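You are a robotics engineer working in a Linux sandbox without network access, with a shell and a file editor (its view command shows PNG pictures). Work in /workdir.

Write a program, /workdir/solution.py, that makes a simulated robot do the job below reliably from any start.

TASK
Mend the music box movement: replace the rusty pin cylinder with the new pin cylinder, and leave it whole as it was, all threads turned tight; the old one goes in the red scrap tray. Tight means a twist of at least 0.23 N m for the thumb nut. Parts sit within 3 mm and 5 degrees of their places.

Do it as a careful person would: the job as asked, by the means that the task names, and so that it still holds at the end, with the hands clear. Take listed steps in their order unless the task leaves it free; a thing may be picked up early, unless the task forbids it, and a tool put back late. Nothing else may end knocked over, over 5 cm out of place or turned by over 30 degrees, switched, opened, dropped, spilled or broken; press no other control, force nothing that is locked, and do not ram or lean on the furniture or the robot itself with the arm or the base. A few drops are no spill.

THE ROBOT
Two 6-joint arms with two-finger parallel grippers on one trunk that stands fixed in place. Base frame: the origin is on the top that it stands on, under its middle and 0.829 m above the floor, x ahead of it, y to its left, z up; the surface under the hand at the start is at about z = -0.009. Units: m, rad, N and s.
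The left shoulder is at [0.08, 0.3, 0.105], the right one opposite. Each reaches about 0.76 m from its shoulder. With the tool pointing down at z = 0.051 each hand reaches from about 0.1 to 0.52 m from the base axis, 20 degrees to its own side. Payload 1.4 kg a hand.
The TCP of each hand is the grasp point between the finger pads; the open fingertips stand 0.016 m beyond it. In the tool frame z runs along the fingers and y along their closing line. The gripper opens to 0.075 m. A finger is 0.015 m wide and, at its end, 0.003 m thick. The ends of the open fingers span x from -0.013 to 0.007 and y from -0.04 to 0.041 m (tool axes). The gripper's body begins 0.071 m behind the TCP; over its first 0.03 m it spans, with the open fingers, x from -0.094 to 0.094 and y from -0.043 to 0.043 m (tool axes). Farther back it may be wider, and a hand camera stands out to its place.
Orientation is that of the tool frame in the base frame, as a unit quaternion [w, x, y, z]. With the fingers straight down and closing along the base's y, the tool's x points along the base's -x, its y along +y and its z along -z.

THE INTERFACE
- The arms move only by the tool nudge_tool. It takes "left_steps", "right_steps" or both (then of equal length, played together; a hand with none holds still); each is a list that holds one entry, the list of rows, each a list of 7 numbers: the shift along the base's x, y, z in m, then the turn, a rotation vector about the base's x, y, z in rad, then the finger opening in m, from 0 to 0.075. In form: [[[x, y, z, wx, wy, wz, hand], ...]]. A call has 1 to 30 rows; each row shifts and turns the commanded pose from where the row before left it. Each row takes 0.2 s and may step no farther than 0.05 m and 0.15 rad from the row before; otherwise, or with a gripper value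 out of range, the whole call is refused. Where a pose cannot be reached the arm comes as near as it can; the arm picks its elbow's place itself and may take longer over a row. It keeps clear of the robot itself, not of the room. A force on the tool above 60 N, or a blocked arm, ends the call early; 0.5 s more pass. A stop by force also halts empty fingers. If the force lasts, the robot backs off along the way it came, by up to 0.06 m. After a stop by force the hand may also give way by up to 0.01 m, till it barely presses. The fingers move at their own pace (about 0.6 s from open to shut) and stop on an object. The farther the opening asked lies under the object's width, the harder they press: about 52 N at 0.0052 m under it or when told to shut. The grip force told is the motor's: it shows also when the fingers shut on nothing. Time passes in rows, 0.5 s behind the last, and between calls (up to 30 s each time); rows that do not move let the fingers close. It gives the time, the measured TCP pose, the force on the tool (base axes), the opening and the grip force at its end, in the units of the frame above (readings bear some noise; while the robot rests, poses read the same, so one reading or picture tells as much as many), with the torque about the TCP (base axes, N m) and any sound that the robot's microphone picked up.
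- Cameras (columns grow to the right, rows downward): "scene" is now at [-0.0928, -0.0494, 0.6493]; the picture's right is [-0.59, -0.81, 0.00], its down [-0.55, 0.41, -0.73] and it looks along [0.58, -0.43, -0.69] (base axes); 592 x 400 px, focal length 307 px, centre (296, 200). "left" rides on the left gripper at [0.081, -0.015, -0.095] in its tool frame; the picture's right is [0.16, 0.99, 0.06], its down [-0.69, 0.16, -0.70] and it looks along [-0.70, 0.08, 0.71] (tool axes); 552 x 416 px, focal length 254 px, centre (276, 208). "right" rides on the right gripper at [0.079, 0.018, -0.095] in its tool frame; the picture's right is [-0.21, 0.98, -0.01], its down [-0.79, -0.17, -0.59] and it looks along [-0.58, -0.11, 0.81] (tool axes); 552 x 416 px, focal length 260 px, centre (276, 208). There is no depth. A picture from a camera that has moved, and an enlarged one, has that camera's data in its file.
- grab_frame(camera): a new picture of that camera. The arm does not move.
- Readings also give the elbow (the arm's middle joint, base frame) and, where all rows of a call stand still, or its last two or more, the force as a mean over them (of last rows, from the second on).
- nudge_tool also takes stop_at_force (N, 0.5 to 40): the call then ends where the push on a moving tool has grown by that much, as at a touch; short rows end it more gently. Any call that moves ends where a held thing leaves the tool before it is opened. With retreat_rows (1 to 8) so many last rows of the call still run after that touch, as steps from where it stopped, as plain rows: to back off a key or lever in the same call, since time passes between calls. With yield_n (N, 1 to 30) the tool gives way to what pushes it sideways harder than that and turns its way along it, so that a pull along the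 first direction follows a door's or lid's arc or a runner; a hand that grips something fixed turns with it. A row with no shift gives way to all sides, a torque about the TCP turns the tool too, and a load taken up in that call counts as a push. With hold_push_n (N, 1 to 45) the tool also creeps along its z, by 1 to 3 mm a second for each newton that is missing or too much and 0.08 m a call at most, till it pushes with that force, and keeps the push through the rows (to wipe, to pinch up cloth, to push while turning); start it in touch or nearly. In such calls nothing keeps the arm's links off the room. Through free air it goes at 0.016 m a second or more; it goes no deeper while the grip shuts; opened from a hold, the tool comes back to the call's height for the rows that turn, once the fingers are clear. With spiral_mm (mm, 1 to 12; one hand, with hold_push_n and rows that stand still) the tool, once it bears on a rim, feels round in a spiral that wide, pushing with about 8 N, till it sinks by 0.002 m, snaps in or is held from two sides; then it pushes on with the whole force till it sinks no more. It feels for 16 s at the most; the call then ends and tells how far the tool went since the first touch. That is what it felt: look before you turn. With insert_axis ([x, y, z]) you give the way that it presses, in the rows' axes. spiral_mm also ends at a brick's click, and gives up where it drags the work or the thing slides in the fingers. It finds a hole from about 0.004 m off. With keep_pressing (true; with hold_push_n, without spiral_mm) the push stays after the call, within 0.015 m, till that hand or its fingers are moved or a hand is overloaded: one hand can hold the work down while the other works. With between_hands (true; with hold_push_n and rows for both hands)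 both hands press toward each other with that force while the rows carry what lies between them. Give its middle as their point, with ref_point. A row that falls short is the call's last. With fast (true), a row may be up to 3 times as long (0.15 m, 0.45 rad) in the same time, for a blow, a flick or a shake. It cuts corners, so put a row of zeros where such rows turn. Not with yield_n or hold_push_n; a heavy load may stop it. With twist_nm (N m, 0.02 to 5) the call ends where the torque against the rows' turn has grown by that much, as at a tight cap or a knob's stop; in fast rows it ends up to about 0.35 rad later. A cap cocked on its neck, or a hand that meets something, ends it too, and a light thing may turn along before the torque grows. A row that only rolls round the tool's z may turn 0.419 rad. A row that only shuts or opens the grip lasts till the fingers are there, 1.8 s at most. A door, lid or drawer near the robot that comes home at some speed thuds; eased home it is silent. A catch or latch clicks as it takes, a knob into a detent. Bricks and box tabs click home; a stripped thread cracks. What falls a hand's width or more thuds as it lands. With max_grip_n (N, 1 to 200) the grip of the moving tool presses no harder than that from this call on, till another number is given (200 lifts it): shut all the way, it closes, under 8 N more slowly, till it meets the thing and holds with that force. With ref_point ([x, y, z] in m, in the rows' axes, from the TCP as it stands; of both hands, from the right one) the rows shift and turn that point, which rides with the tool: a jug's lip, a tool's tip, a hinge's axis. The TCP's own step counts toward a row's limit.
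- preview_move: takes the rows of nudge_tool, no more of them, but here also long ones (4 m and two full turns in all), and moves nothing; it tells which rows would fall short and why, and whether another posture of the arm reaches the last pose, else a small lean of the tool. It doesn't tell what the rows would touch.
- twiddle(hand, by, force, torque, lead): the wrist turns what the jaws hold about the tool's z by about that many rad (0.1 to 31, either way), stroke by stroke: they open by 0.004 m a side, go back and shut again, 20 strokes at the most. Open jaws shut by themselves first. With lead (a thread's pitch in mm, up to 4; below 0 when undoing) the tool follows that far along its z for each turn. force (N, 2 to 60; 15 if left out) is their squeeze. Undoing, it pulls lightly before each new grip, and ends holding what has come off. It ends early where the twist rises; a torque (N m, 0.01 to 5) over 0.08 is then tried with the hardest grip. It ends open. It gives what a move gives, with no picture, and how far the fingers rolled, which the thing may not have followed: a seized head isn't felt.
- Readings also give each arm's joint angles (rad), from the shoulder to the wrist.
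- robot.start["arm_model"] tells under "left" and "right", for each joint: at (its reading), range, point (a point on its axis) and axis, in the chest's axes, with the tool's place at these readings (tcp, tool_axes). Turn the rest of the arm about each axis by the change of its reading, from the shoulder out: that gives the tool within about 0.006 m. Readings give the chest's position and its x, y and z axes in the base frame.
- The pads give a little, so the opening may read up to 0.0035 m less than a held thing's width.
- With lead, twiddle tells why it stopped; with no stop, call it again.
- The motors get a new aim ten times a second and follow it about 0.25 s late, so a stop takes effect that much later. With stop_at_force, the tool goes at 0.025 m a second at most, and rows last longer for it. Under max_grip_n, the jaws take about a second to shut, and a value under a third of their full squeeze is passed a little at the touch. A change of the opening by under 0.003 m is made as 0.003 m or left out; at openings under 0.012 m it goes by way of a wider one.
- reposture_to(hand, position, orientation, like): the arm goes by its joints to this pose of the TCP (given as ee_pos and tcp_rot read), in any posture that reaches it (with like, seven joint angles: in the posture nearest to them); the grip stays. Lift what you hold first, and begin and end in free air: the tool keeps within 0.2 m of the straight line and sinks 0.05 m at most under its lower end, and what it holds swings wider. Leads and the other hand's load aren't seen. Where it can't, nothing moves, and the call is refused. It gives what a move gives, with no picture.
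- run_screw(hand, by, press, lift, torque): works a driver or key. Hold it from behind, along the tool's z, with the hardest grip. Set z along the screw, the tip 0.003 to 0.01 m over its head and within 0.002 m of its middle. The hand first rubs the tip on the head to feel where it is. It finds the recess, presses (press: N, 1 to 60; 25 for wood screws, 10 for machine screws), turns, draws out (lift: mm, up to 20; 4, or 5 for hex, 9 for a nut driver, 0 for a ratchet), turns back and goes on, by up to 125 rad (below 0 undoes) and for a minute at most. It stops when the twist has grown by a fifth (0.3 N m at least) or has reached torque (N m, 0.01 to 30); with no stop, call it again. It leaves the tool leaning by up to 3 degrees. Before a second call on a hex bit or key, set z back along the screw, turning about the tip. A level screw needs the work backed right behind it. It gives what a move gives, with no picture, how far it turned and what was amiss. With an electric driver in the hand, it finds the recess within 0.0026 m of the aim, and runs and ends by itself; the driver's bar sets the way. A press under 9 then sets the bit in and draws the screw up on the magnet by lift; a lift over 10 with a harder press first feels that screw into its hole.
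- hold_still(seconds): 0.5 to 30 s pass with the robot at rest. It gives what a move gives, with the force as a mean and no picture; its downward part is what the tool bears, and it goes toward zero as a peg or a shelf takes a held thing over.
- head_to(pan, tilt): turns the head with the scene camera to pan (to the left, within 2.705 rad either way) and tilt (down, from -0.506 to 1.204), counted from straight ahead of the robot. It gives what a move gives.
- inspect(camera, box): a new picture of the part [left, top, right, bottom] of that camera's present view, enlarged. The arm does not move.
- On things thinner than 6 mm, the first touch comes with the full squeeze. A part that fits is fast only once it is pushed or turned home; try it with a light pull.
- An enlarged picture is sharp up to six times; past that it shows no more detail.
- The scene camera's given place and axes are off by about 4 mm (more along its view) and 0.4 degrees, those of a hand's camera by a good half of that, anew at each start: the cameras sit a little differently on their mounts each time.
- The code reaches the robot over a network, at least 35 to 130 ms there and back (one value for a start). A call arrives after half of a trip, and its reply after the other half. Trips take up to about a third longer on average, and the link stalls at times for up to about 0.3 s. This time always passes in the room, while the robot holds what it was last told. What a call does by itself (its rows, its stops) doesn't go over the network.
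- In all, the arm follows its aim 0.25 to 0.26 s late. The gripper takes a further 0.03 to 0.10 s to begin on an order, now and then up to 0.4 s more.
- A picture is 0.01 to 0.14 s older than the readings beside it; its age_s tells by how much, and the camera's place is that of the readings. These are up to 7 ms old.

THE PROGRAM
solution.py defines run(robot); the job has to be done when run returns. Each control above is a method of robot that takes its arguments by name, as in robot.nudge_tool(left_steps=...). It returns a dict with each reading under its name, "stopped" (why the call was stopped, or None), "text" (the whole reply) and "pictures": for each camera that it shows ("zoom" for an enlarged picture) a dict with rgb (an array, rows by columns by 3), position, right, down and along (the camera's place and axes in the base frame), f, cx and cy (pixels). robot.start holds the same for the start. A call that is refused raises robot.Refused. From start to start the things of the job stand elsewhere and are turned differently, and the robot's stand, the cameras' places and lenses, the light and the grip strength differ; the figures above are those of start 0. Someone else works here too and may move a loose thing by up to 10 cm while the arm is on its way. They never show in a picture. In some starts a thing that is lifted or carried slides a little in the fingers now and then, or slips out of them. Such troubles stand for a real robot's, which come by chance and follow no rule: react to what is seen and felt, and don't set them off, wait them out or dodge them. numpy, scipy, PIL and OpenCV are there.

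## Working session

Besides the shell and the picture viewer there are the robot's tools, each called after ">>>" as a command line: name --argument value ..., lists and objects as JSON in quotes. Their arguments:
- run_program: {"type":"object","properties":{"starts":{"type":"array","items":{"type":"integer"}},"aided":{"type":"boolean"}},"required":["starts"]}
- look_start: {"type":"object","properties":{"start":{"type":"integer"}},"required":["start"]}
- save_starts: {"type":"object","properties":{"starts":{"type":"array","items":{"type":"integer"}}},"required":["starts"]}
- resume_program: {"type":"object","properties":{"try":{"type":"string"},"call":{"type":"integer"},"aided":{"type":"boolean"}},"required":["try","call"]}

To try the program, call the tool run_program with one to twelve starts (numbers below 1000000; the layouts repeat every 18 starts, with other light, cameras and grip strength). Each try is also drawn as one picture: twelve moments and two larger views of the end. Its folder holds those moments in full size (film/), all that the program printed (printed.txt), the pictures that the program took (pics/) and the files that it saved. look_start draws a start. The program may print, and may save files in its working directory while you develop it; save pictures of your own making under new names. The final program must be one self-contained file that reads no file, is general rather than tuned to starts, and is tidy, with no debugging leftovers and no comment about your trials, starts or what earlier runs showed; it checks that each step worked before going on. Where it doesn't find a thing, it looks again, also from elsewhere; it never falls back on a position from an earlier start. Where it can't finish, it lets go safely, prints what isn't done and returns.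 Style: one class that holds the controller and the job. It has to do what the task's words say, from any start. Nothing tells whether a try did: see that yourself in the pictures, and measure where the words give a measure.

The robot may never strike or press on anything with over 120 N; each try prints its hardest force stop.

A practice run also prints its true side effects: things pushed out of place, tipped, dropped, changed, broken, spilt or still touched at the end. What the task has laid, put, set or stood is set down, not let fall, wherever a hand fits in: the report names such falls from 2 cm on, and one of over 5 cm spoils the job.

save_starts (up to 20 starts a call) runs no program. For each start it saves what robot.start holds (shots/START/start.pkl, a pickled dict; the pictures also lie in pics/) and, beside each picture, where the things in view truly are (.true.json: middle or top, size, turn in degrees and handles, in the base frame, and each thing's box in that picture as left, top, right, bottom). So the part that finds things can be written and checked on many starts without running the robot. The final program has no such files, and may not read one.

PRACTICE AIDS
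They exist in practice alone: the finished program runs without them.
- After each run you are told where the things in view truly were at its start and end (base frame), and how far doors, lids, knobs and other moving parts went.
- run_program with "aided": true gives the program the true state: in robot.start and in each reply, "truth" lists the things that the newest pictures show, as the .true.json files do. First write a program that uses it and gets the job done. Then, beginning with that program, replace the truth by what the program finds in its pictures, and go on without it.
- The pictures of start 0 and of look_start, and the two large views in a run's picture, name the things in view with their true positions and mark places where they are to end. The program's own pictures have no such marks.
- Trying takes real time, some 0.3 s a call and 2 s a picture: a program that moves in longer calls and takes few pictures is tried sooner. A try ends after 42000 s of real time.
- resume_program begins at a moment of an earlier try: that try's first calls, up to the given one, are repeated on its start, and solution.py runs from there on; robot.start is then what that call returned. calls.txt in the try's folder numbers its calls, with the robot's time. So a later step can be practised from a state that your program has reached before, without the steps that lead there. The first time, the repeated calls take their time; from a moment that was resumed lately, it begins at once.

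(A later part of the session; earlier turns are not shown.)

```bash
cd /workdir && ls && wc -l src/* && cat src/d_job.py
```

```text
__pycache__
devlib.py
dk
dl
exp.py
exp_drop.py
exp_full.py
exp_keeper.py
final.sh
lg
lgs
mk.sh
pics
runs
shots
solution.py
src
src_bak032
src_bak035
src_bak036
src_bak044
src_bak045
start0
tools
  458 src/a_geom.py
   54 src/b_parts.py
  506 src/c_job.py
  643 src/d_job.py
    8 src/head.txt
  133 src/x_core.py
    9 src/y_setup.py
   80 src/z_dev.py
 1891 total

    def over(self, name, points):
        """Whether all these points lie over the board, the tray or the movement."""
        base, local = self.shape(name)[0]["corners"], carry(inverse(self.frame(name)), points)
        return np.all(((base.min(0) < local) & (local < base.max(0)))[..., :2])

    def behind(self, point):
        """Whether a place is among the things behind the board."""
        return carry(inverse(self.frame("board")), point)[0] > AROUND[0]["corners"][:, 0].min()

    def ground(self, point):
        """The height of the tray's floor, the mat or the table at this place."""
        return self.mat + (0.003 if self.over("tray", point) else 0 if self.over("board", point) else -0.0075)

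    def likely_places(self, name, view):
        """Where the view shows something like this part lying on the mat, in the tray or beside the board."""
        beside = lattice(0.14, 0.24, 0.01)
        beside = beside[np.any(np.abs(beside) > (0.11, 0.2, 1), 1)]
        mat, beside = (carry(self.frame("board"), points) for points in (lattice(0.08, 0.17), beside))
        grounds = [mat[clearance(mat[:, None], [(self.tray, self.frame("tray"))]) > 0.005], beside,
                   carry(self.frame("tray"), lattice(0.03, 0.06))]
        middle = np.r_[self.frame("hand")[:2, 3], self.mat + self.stance(name)[2, 3]]
        yaws = [0] if name in NUTS else np.arange(48) * np.pi / 24
        known = self.screens(name) + [(self.shape("board")[2:], self.frame("board"))]
        places = standing_out(view, self.shape(name), middle, yaws, known, grounds)
        return [pose(on_level(view, project(view, place[:3, 3]), middle[2] + self.ground(place[:3, 3]) - self.mat), place)
                for place in places]

    def own_colour(self, name, view):
        """Whether a cylinder shows its own colour and not the other's: brass is yellower and shinier than rust."""
        if name not in CYLINDERS:
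            return True
        barrel = carry(self.frame(name), lattice(0.008, 0.024, 0.004))
        barrel = barrel[shown(view, barrel, self.screens(name))]
        if not len(barrel):
            return False
        red, leaf, blue = np.float32(pick(view["rgb"], project(view, barrel))).T
        hue, shine = np.median((leaf - blue) / np.maximum(red - blue, 5)), np.percentile(leaf - blue, 90)
        return (hue * shine > 28) == (name == "new cylinder")

    def look_for(self, name, *where):
        """A new picture in which the edges of all other things are discounted."""
        view = self.look(*where)
        discount(view, self.bodies(name), self.screens(name))
        return view

    def sighting(self, name, view):
        """A part's pose as noted, and how surely the view shows it there. It has to rest on something."""
        shape, frame = self.shape(name), self.frame(name)
        points = carry(frame, skin(shape))
        gap = min(points[:, 2].min() - self.ground(frame[:3, 3]), clearance(points, self.bodies(name)))
        possible = abs(gap) < 0.012 and not self.behind(frame[:3, 3])
        return frame, own_support(view, shape, frame, self.screens(name)) * possible * self.own_colour(name, view)

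    def confirm(self, name, sightings):
        """Takes a close look at the best of these sightings."""
        for frame, support in sorted(sightings, key=second, reverse=True)[:2]:
            self.note(name, frame)
            self.log('sighting', frame[:3, 3] * 1000, 'tilt %d %.2f' % (np.degrees(np.arccos(frame[2, 2])), support))  # DEV
            if support > SEEN - 0.1:
                self.hover(frame)
                if self.sighting(name, self.tell_ends(name))[1] > SEEN:
                    return True
        return False

    def lying_level(self, name, view, places):
        """Sightings of a part that lies level at any of these places, or in the cradle."""
        if name in CYLINDERS:
            places = [place @ flat(0, end) for end in (0, np.pi)
                      for place in (*places, self.frame("board") @ pose(CRADLE * self.scale))]
        for place in places:
            self.note(name, place)
            if self.measure(name, view, shift=0.004, lean=0.03, yaw=0.1):
                yield self.sighting(name, view)

    def lying_anyhow(self, name, place):
        """Sightings of a part near a place, however it has fallen there, and also on top of the movement."""
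        shape, reach = self.shape(name), 0.045
        heights = [self.ground(place)]
        if clearance(np.array([[*place[:2], self.mat]]), [(self.shape("movement"), self.frame("movement"))]) < reach:
            heights += [self.mat + 0.021, self.mat + 0.042]
        spots = [(*place[:2], height) for height in heights]
        self.hover(pose(place))
        view, others = self.look_for(name, spots, reach + 0.01 + 0.6 * PARTS[name].end), self.screens(name)
        for spin in TUMBLES[name]:
            stance, count = self.stance(name, (*spin, 0)), 1 + 15 * np.sin(spin[1]) if name in NUTS else 90
            guesses = [flat(spot, yaw) @ stance for spot in spots for yaw in np.arange(0, 6.28, 6.29 / round(count))]
            for start in search(view, shape, guesses, reach, others[-1:], 8):
                self.note(name, fit([view], shape, start, np.repeat([0.006, 0.15], 3), others, (8, 5, 5, 3, 2))[0])
                yield self.sighting(name, view)

    def find(self, name):
        """Looks for a part that is not where it was: at its seat, in the cradle, and wherever it may lie."""
        self.arm.opening, last = 0.07, self.frame(name)
        with suppress(RuntimeError):
            view = self.overlook()
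            self.note(name, self.seat(name, PARTS[name].loose / 2), "movement")
            if self.own_colour(name, view) and self.measure(name, lean=0.03) > SEEN + 0.05:
                return
        self.note(name, last, "room")
        tried, on_top = [], carry(self.frame("movement") @ pose((-0.01, 0, 0)), lattice(0.025, 0.05, 0.05))
        for _ in self.lookouts(name):
            view = self.look_for(name)
            self.spot_tray(view)
            places = self.likely_places(name, view)
            if self.confirm(name, self.lying_level(name, view, places)):
                return
            places = [*(frame[:3, 3] for frame in (last, *places)), *on_top]
            for place in sorted(places, key=lambda place: length(place[:2] - last[:2, 3])):
                if all(length(place[:2] - other[:2]) > 0.025 for other in tried) and not self.behind(place):
                    tried.append(place)
                    if self.confirm(name, self.lying_anyhow(name, place)):
                        return
        raise RuntimeError(f"the {name} is not in sight")

    def see(self, name, view=None, **leeway):
        if not self.measure(name, view, **leeway):
            raise LookupError(f"the {name} is not where it was")

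    def tell_ends(self, name):
        """Makes sure which way round a part lies: a cylinder's gear, a nut's collar, the keeper's knob."""
        shape, frame = self.shape(name), self.frame(name)
        view, others = self.look_for(name, corners(shape, frame)), self.screens(name)
        middle = shape[0]["corners"].mean(0)
        guesses = [frame @ pose(middle, turn(spin)) @ pose(-middle) for spin in ((0, 0, 0), *FLIPS[name])]
        fits = [best_fit(view, shape, [guess, *search(view, shape, [guess], 0.01, others, 3, False)],
                         np.repeat([0.004, 0.08], 3), others) for guess in guesses]
        least = 0.55 if name == "keeper" else 0  # the knob's edges have to show clearly; a collar's are faint
        self.note(name, max(fits, key=lambda pair: (pair[1] - least) * len(outline(view, shape, pair[0], others)[0]))[0])
        f, s = self.sighting(name, view); self.log('ends', [(round(f[1], 2), len(outline(view, shape, f[0], others)[0])) for f in fits], f[:3, 3] * 1000, 'tilt %d own %.2f' % (np.degrees(np.arccos(f[2, 2])), s))  # DEV
        return view

    # ------------------------------------------------------------ planning

    def width(self, name):
        return PARTS[name].width * self.scale

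    def opening(self, name):
        return self.width(name) + 0.014

    def grip(self, name, yaw, along=0.0, lean=0.0):
        """The hand's pose in a part's axes."""
        handle = pose(PARTS[name].handle * self.scale + (0, along, 0), hand_down(yaw) @ turn((0, -lean, 0)))
        return handle @ pose(PARTS[name].deep * self.scale * UP - TIPS)

    def pinches(self, frame, leans):
        """The ways to hold the overturned keeper by its raised bar, at best by the bar's two faces."""
        for lean, side, yaw in product(leans, SIDES, SIDES):
            bar = pose(BAR * (1, side, 1) * self.scale, turn((0, lean, 0)) @ hand_down(yaw * np.pi / 2))
            if (frame @ bar)[2, 2] < -np.cos(LEAN + 0.13):
                yield abs(wrap(lean - np.pi / 2)), bar @ pose(0.005 * UP - TIPS)

    def grips(self, name, leans):
        """The ways to hold a part as it lies, each with how awkward it is, the handiest first."""
        frame, alongs = self.level(name), [0]
        if name in CYLINDERS:
            yaws, alongs = [(0, side * np.pi / 2) for side in SIDES], (0, 0.008, -0.008, 0.016)
        else:
            handy = self.bearing(frame) - yaw_of(frame) if name in NUTS else 0
            yaws = [(0.3 * abs(yaw), handy + yaw) for yaw in np.arange(-8, 8) * np.pi / 8]
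            if abs(frame[2, 2]) < 0.99:
                yaws += [(0, np.arctan2(frame[2, 1], frame[2, 0]) + end) for end in (0, np.pi)]
        ways = [(cost + 10 * abs(along) + 0.8 * abs(lean), self.grip(name, yaw, along, lean))
                for cost, yaw in yaws for along in alongs for lean in leans]
        ways = [(cost + 2 * abs(askew), grip) for cost, grip in ways for _, askew, upright, _ in [(frame @ grip)[2]]
                if abs(askew) < 0.4 and upright < -np.cos(LEAN)]
        if name == "keeper" and frame[2, 2] < -0.5:
            ways = self.pinches(frame, leans)
        return sorted(ways, key=lambda way: way[0])

    def best_arm(self, plan, name):
        """Goes on with the arm for which a plan has the most merit, and gives that arm's plan."""
        present, merits = self.arm, {}
        for side, self.arm in self.arms.items():
            merits[side] = plan(name)[0] * (1.5 if self.arm is present else 1)
        self.arm = present
        self.log('merits', name, merits)  # DEV
        if max(merits.values()) <= 0:
            return None
        self.use(max(merits, key=merits.get))
        return plan(name)[1]

    def plan_sweep(self, name):
        """The widest run of headings through which the hand can turn a nut on its stud: its width and its ends."""
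        top = self.seat(name, PARTS[name].way_in[0] - 0.003) @ self.grip(name, 0)
        runs = groupby(self.bearing(top) + np.linspace(-1.95, 1.95, 27),
                       lambda yaw: self.reaches(pose(top[:3, 3], hand_down(yaw))))
        widest = max((list(run) for reached, run in runs if reached), key=len, default=[0])
        return widest[-1] - widest[0], (widest[0], widest[-1])

    def plan_grip(self, name, targets=(), leans=np.arange(-18, 18) * np.pi / 18):
        """The grip with room for the hand from which it can bring a part to one of the targets: its merit, and it."""
        frame, bodies, best = self.level(name), self.obstacles(name), (0, None)
        plate = [(self.shape(name)[:1] + self.shape(name)[2:], frame)] if name == "keeper" else []
        hand = skin(fingers(self.opening(name)) + fingers(self.width(name), True) + CAMERA)
        for cost, grip in self.grips(name, leans):
            if 1.5 * np.exp(-cost) <= best[0]:
                break
            goal = frame @ grip
            gap = min(clearance(carry(goal, hand), bodies), clearance(carry(goal, hand), plate) + 0.002)
            roll = max(abs(self.roll(goal)), min((abs(self.roll(t @ grip)) for t in targets), default=0))
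            cost += max(roll - 1.6, 0) + sum(length(between(goal, other) * np.repeat([30, 1], 3)) < 0.6
                                             for other in self.blocked)
            merit = (min(gap / 0.005, 1) + 0.5) * np.exp(-cost)
            if merit > best[0] and self.reaches(shifted(goal, PARTS[name].way_in[0] * UP)) and (
                    not targets or any(self.reaches(target @ grip) for target in targets)):
                best = merit, grip
        return best

    def plan_fitting(self, name):
        """Like plan_grip, for a part that is to go to its seat or into the tray."""
        if name in NUTS:
            merit, grip = self.plan_grip(name, leans=[0])
            return merit * self.plan_sweep(name)[0], grip if merit > 0.5 else None
        targets = self.in_tray(name) if name == "rusty cylinder" else [self.seat(name, PARTS[name].way_in[0])]
        return self.plan_grip(name, targets, [0, 0.2])

    def in_tray(self, name):
        return [self.frame("tray") @ flat(0.003 * UP, end) @ self.stance(name) for end in (0, np.pi)]

    def clutter(self, view):
        """Points of the mat that the view shows covered by something unknown."""
        mat = carry(self.frame("board"), lattice(0.08, 0.17) * self.scale)
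        pixels = project(view, mat)
        covered = within(view, pixels) & (pick(cv2.blur(np.float32(green(view["rgb"])), (17, 17)), pixels) < 0.03)
        known = self.screens("board") + self.obstacles()
        return mat[covered & ~hidden(mat, view["camera"][:3, 3], known) & (clearance(mat[:, None], known) > 0.006)]

    def righted(self, name, grip):
        """The stance in which the hand can put a part down, as upright as may be. The keeper tips over from its ends."""
        pivot = np.array([0, 1, 0]) if name == "keeper" else grip[:3, 1]
        lean = np.arctan2(np.cross(grip[:3, 2], pivot)[2], -grip[2, 2])
        most = 0.5 if name == "keeper" and abs(lean) > LEAN else LEAN
        return self.stance(name, (lean - np.clip(lean, -most, most)) * pivot)

    def parking(self, name, grip, clutter):
        """The nearest place on the board's front with room for a part and the hand."""
        board, bodies, stance = self.frame("board"), self.obstacles(name, *self.held()), self.righted(name, grip)
        if name in NUTS and self.holder("keeper") == "movement":
            bodies.append((self.shape("keeper"), self.parking("keeper", self.grip("keeper", 0), clutter)))
        rim = corners(self.shape("board"), np.eye(4)).max(0)[:2] + 0.014 * (name == "keeper")
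        outlines = (skin(placed(self.shape(name), stance) + placed(self.shape(name), self.stance(name)), 0.01),
                    carry(stance @ grip, skin(fingers(self.opening(name)) + CAMERA, 0.015)))
< truncated lines 278-366 >
        self.touch_down(0.02)
        self.let_go(name, "room")
        self.see(name, shift=0.003, lean=0.03, yaw=0.05)

    def park(self, name):
        self.travel(self.above(self.hand_for(name, self.parking(name, self.hand_for(name), np.empty((0, 3))))))
        self.see_held(name)
        view = self.look()
        self.measure("board", view, shift=0.004)
        self.spot_tray(view)
        self.set_down(name, self.parking(name, self.hand_for(name), self.clutter(view)))

    def line_up(self, name, offset):
        """Holds a part at this offset from its seat."""
        for _ in range(5):
            if not self.sight():
                self.overlook()
                self.travel(self.hand_for(name, self.seat(name) @ offset))
            self.see_held(name)
            miss = self.misfit(name, self.seat(name) @ offset)
            self.log('LINE', miss[:3] * 1000, np.degrees(miss[3:]))  # DEV
            if length(miss * [1, 1, 0.2, 0.01, 0.01, 0.05]) < 0.85 * MM:
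                return
            self.settle(self.hand_for(name, self.seat(name) @ offset))

    def sinks(self, name):
        """Lowers a part into its seat, and looks whether all of it went in."""
        way_in = PARTS[name].way_in
        for upper, lower in zip(way_in, way_in[1:]):
            self.glide(lower - upper)
            self.sight()
            self.see_held(name)
            ends = carry(inverse(self.seat(name)) @ self.frame(name), np.outer(SIDES, (0, PARTS[name].end, 0)))
            self.log('SINK', ends[0] * 1000, ends[1] * 1000)  # DEV
            if ends[:, 2].max() > max(lower + 5 * MM, 3 * MM, 1.6 * PARTS[name].loose) or length(ends[:, :2].mean(0)) > 3 * MM:
                return False
        return True

    def insert(self, name, yaw=0.0):
        """Puts the held part into its seat. Where it strikes the rim, the next try allows for how the hand drifted."""
        over, drift = PARTS[name].way_in[0], np.zeros(2)
        self.travel(self.hand_for(name, self.seat(name) @ flat((0, 0, over + 0.012), yaw)))
        for spot in 0.9 * MM * np.array([(0, 0), (0, 0), (-1, 0), (0, -1), (0, 1), (1, 0), (0, 0)]):
            self.line_up(name, flat((*spot - drift, over), yaw))
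            if self.sinks(name):
                return
            drift = np.clip(drift + 0.6 * ((inverse(self.seat(name)) @ self.frame(name))[:2, 3] - spot), -0.002, 0.002)
            self.glide(self.ease()[2] + over - self.height(name))
        raise LookupError(f"the {name} does not go into its seat")

    def sits(self, name, view=None):
        """Looks whether a part is in its seat."""
        if not self.measure(name, view or self.sight(), lean=0.03):
            return False
        shift, lean = np.split(self.misfit(name, self.seat(name)), 2)
        self.log('SITS', shift * 1000, np.degrees(lean))  # DEV
        return length(shift) < 2.5 * MM and length(lean) < 0.07

    # ------------------------------------------------------------ the threads

    def rolls(self, angle, step=0.41):
        """Rows that turn the hand about the upright through its fingertips."""
        aim = self.frame("aim") @ pose(TIPS)
        aims = [self.as_read(shifted(aim, 0, spin * UP) @ pose(-TIPS))
                for spin in np.linspace(0, angle, 1 + int(np.ceil(abs(angle) / step)))]
        return [between(a, b) for a, b in zip(aims, aims[1:])]

    def sweep(self, name):
        """Goes on with the arm that turns a nut on its stud best, and gives the headings between which it does."""
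        return self.need(self.best_arm(self.plan_sweep, name), f"no hand can turn the {name}")

    def nut_grip(self, name, heading):
        return self.grip(name, heading - yaw_of(self.frame(name)))

    def stroke(self, name, start, end, slow=False, **options):
        """Turns a nut from one heading of the hand to another, pressing the movement onto the mat, and comes back open.

        Gives the twist at the end, or None if it was stopped.
        """
        miss = rise(0.004)
        if self.arm.opening:
            miss = self.close_in(name, self.nut_grip(name, start), 2 * MM)
            self.play([0, {"push": 12}], max_grip_n=40)
        origin = self.frame("aim")
        if self.play(self.rolls(end - start, 0.145 if slow else 0.41), fast=not slow, **options):
            self.play([rise(0.002), self.opening(name)])
            return None
        twist, onward = self.reading("moment")[2], rise((end - start) * PITCH) + 0.7 * miss
        self.play([{"push": 0}, onward, self.opening(name), *self.rolls(start - end), *self.quiver(origin)], fast=True)
        return twist

    def bear_down(self, name, heading, push):
        """Grips a nut hard and presses the movement onto the mat, so that it does not turn along."""
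        self.close_in(name, self.nut_grip(name, heading), 1.2 * MM)
        self.play([0, *({"push": push * third / 3} for third in (1, 2, 3))], max_grip_n=200)

    def let_up(self, name):
        """Takes the twist off a nut, then the push, and opens the fingers."""
        self.play([self.ease() * np.r_[0, 0, 0, UP], {"push": self.arm.push / 2}, {"push": 0}, REST, self.opening(name)],
                  fast=True)

    def screwed_down(self, name):
        return self.height(name) < 0.45 * PARTS[name].loose

    def undo(self, name):
        """Unscrews a nut and twists it up off its stud."""
        first, last = self.sweep(name)
        for _ in range(4):
            self.reach(name, self.nut_grip(name, first))
            angle = np.clip(PARTS[name].loose + 2 * MM - self.height(name), MM, 7 * MM) / PITCH
            if self.screwed_down(name):
                self.bear_down(name, first, 25)
                self.play(self.rolls(0.8, 0.1))
                self.let_up(name)
                self.play(self.rolls(-0.8), fast=True)
            for _ in range(int(np.ceil(angle / (last - first)))):
                self.stroke(name, first, last)
            self.close_in(name, self.nut_grip(name, first))
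            if not self.screwed_down(name):
                self.play([0, rise(-0.003), *self.rolls((last - first) / 2), rise(0.003)], max_grip_n=40, fast=True)
                self.note(name, self.frame(name), "hand")
                rolls = self.rolls((last - first) / 2, 0.25)
                self.play(np.add(rolls, rise(0.015 / len(rolls))), fast=True)
                standing = self.sight(lean=0.03)
                self.see_held(name)
                if standing and self.height(name) > PARTS[name].loose + 0.004:
                    return
                self.touch_down(0.025)
                self.let_go(name, "movement")
        raise RuntimeError(f"the {name} does not come off")

    def run_down(self, name, first, last):
        """Screws a nut down till it bears or binds. Gives the twist that turning it freely took."""
        left, twists, stops = min(self.height(name), PARTS[name].loose) / PITCH, [0.08], 0
        while left > -6 * np.pi and stops < 2:
            left -= last - first
            twist = self.stroke(name, last, first, left < 3, twist_nm=0.15)
            if twist is not None:
                twists.append(twist)
                continue
            stops += 1
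            self.settle(self.level(name) @ self.nut_grip(name, min(last, (first + last) / 2 + 0.5)))
            self.see(name, self.sight())
            if self.screwed_down(name):
                break
        return np.median(twists)

    def wrench(self, name, heading, push, idle):
        """Turns a nut on in small steps. Gives the twist that it took, and whether the fingers slid down it."""
        self.bear_down(name, heading, push)
        twists, top, slid = [0, 0], self.arm.read[2, 3], False
        while len(twists) < 8 and np.mean(twists[-2:]) < TWIST and not slid:
            self.play(self.rolls(-0.07))
            twists.append(self.reading("moment")[2] - idle)
            slid = top - self.arm.read[2, 3] > 1.7 * MM
        self.let_up(name)
        self.log('TWISTS', push, np.round(twists[2:], 2).tolist(), round(idle, 2), 'slid' * int(slid))  # DEV
        if not self.sight(lean=0.03):
            self.overlook()
            self.reach(name, self.nut_grip(name, heading))
        return np.convolve(twists, [0.5, 0.5]).max(), slid

    def tighten(self, name, heading, idle):
        """Goes on till a nut has taken the wanted twist twice, or all that the fingers can give. Gives that twist.

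        The hand presses harder where the movement turns along, and less where the fingers slip on the nut.
        """
        push, peaks, yaws = 26, [0], [yaw_of(self.frame("movement"))]
        for attempt in range(9):
            peak, slid = self.wrench(name, heading - 0.18 * (attempt % 3), push, idle)
            yaws.append(yaw_of(self.frame("movement")))
            turned = wrap(yaws[0] - yaws[-1])
            if wrap(yaws[-2] - yaws[-1]) > 0.03:
                push = min(push + 7, 33)
            elif slid or peak < min(peaks[-1] + 0.02, TWIST):
                push = max(push - 8, 10)
            peaks.append(peak)
            if min(peaks[-2:]) > TWIST or turned > 0.3 or peak > TIGHT and (attempt > 3 or turned > 0.12):
                break
        return max(peaks)

    # ------------------------------------------------------------ the steps

    def take_off(self, name):
        if name in NUTS and self.holder(name) == "movement":
            self.undo(name)
        else:
            self.pick_up(name, self.best_arm(self.plan_grip, name))
        self.park(name)

    def lay_aside(self, name):
        """Takes a part off, unless it has come to lie out of the way already."""
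        if clearance(carry(self.frame(name), skin(self.shape(name))), self.obstacles(name, *NUTS)) < 0.003:
            self.take_off(name)

    def scrapped(self, name):
        """Looks whether a cylinder lies in the tray."""
        self.arm.opening = 0.07
        self.find_tray()
        return (self.over("tray", self.frame(name)[:3, 3]) and self.measure(name, shift=0.004, lean=0.03, yaw=0.05)
                and self.over("tray", carry(self.frame(name), np.outer(SIDES, (0, 0.05 * self.scale, 0)))))

    def scrap(self, name):
        self.fetch(name)
        self.find_tray()
        places = [place for place in self.in_tray(name) if self.reaches(self.hand_for(name, place))]
        if not places:
            raise LookupError("this grip does not serve at the scrap tray")
        self.set_down(name, min(places, key=lambda place: abs(self.roll(self.hand_for(name, place)))))
        if not self.scrapped(name):
            raise LookupError(f"the {name} is not in the tray")

    def check_on(self, name):
        if not self.scrapped(name):
            self.scrap(name)

    def fetch(self, name):
        """Picks a part up in a grip that serves where it is to go. It may have to be laid down differently first."""
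        if name == "new cylinder":
            self.arm.opening = 0.07
            self.hover(self.frame(name))
            self.see(name, shift=0.004, lean=0.02, yaw=0.05)
            self.tell_ends(name)
        for _ in range(3):
            grip = self.best_arm(self.plan_fitting, name)
            if grip is not None:
                break
            self.take_off(name)
        self.pick_up(name, grip)

    def put_in(self, name):
        if self.holder(name) == "movement" and self.sits(name):
            return
        self.fetch(name)
        self.insert(name)
        self.let_go(name, "movement")
        if not self.sits(name):
            raise LookupError(f"the {name} does not sit right")

    def screw_on(self, name):
        if self.holder(name) == "movement":
            self.reach(name, self.nut_grip(name, self.sweep(name)[1]))
        else:
            self.fetch(name)
        for _ in range(3):
            first, last = self.plan_sweep(name)[1]
            if self.held():
                self.insert(name, last - yaw_of(self.frame("movement")))
                self.note(name, self.level(name), "movement")
            idle = self.run_down(name, first, last)
            if self.screwed_down(name):
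                self.twists[name] = self.tighten(name, min(last, (first + last) / 2 + 0.9), idle)
                return
            self.undo(name)
        raise RuntimeError(f"the {name} does not run down its thread")

    def look_over(self, name):
        self.arm.opening = 0.07
        view = self.overlook()
        for piece in ("new cylinder", "keeper", *NUTS):
            self.need(self.sits(piece, view), f"the {piece} does not seem to sit right in the {name}")
        for nut, twist in self.twists.items():
            self.need(twist > TIGHT, f"the {nut} took a twist of only {twist:.2f} N m and may not be tight")

    def carry_out(self, step, name):
        """Does a step. Where that goes wrong, lays its part down or finds it, and begins the step anew."""
        for attempt in range(8):
            try:
                if self.held():
                    self.park(name)
                elif attempt:
                    self.find(name)
                return step(name)
            except LookupError as trouble:
                print(f"Trying again: {trouble}.")
                self.log('TROUBLE', traceback.format_exc(limit=-3))  # DEV
        raise RuntimeError(f"the {name} keeps getting away")

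    def withdraw(self):
        """Sets down what is still held and takes the hand clear."""
        with suppress(RuntimeError, LookupError, self.robot.Refused):
            for name in self.held():
                self.park(name)
        with suppress(LookupError):
            for name in self.held():
                self.touch_down(0.15)
                self.let_go(name, "room")
        self.play([self.ease(), max(self.arm.opening, 0.04)], fast=True)
        self.travel(self.arm.home)

    def work(self):
        steps = [*((self.lay_aside, name) for name in (*NUTS, "keeper")), (self.scrap, "rusty cylinder"),
                 (self.put_in, "new cylinder"), (self.put_in, "keeper"),
                 *((self.screw_on, name) for name in reversed(NUTS)),
                 (self.check_on, "rusty cylinder"), (self.look_over, "movement")]
        steps = steps[self.done:self.until]  # DEV
        try:
            if not self.things:  # DEV
                self.survey()  # DEV1
            while steps:
                self.mark(*steps[0])  # DEV
                self.carry_out(*steps[0])
                del steps[0]
                self.done += 1  # DEV
            print("The new cylinder is in, the keeper is on, both nuts are tight and the rusty cylinder is in the tray.")
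        except (RuntimeError, self.robot.Refused) as trouble:
            left = ", ".join(f"{step.__name__.replace('_', ' ')} the {name}" for step, name in steps)
            print(f"Stopped because {trouble}. Not done: {left}.")
            self.log('TROUBLE', traceback.format_exc(limit=-3))  # DEV
        if self.until is None:  # DEV
            self.withdraw()  # DEV1
```

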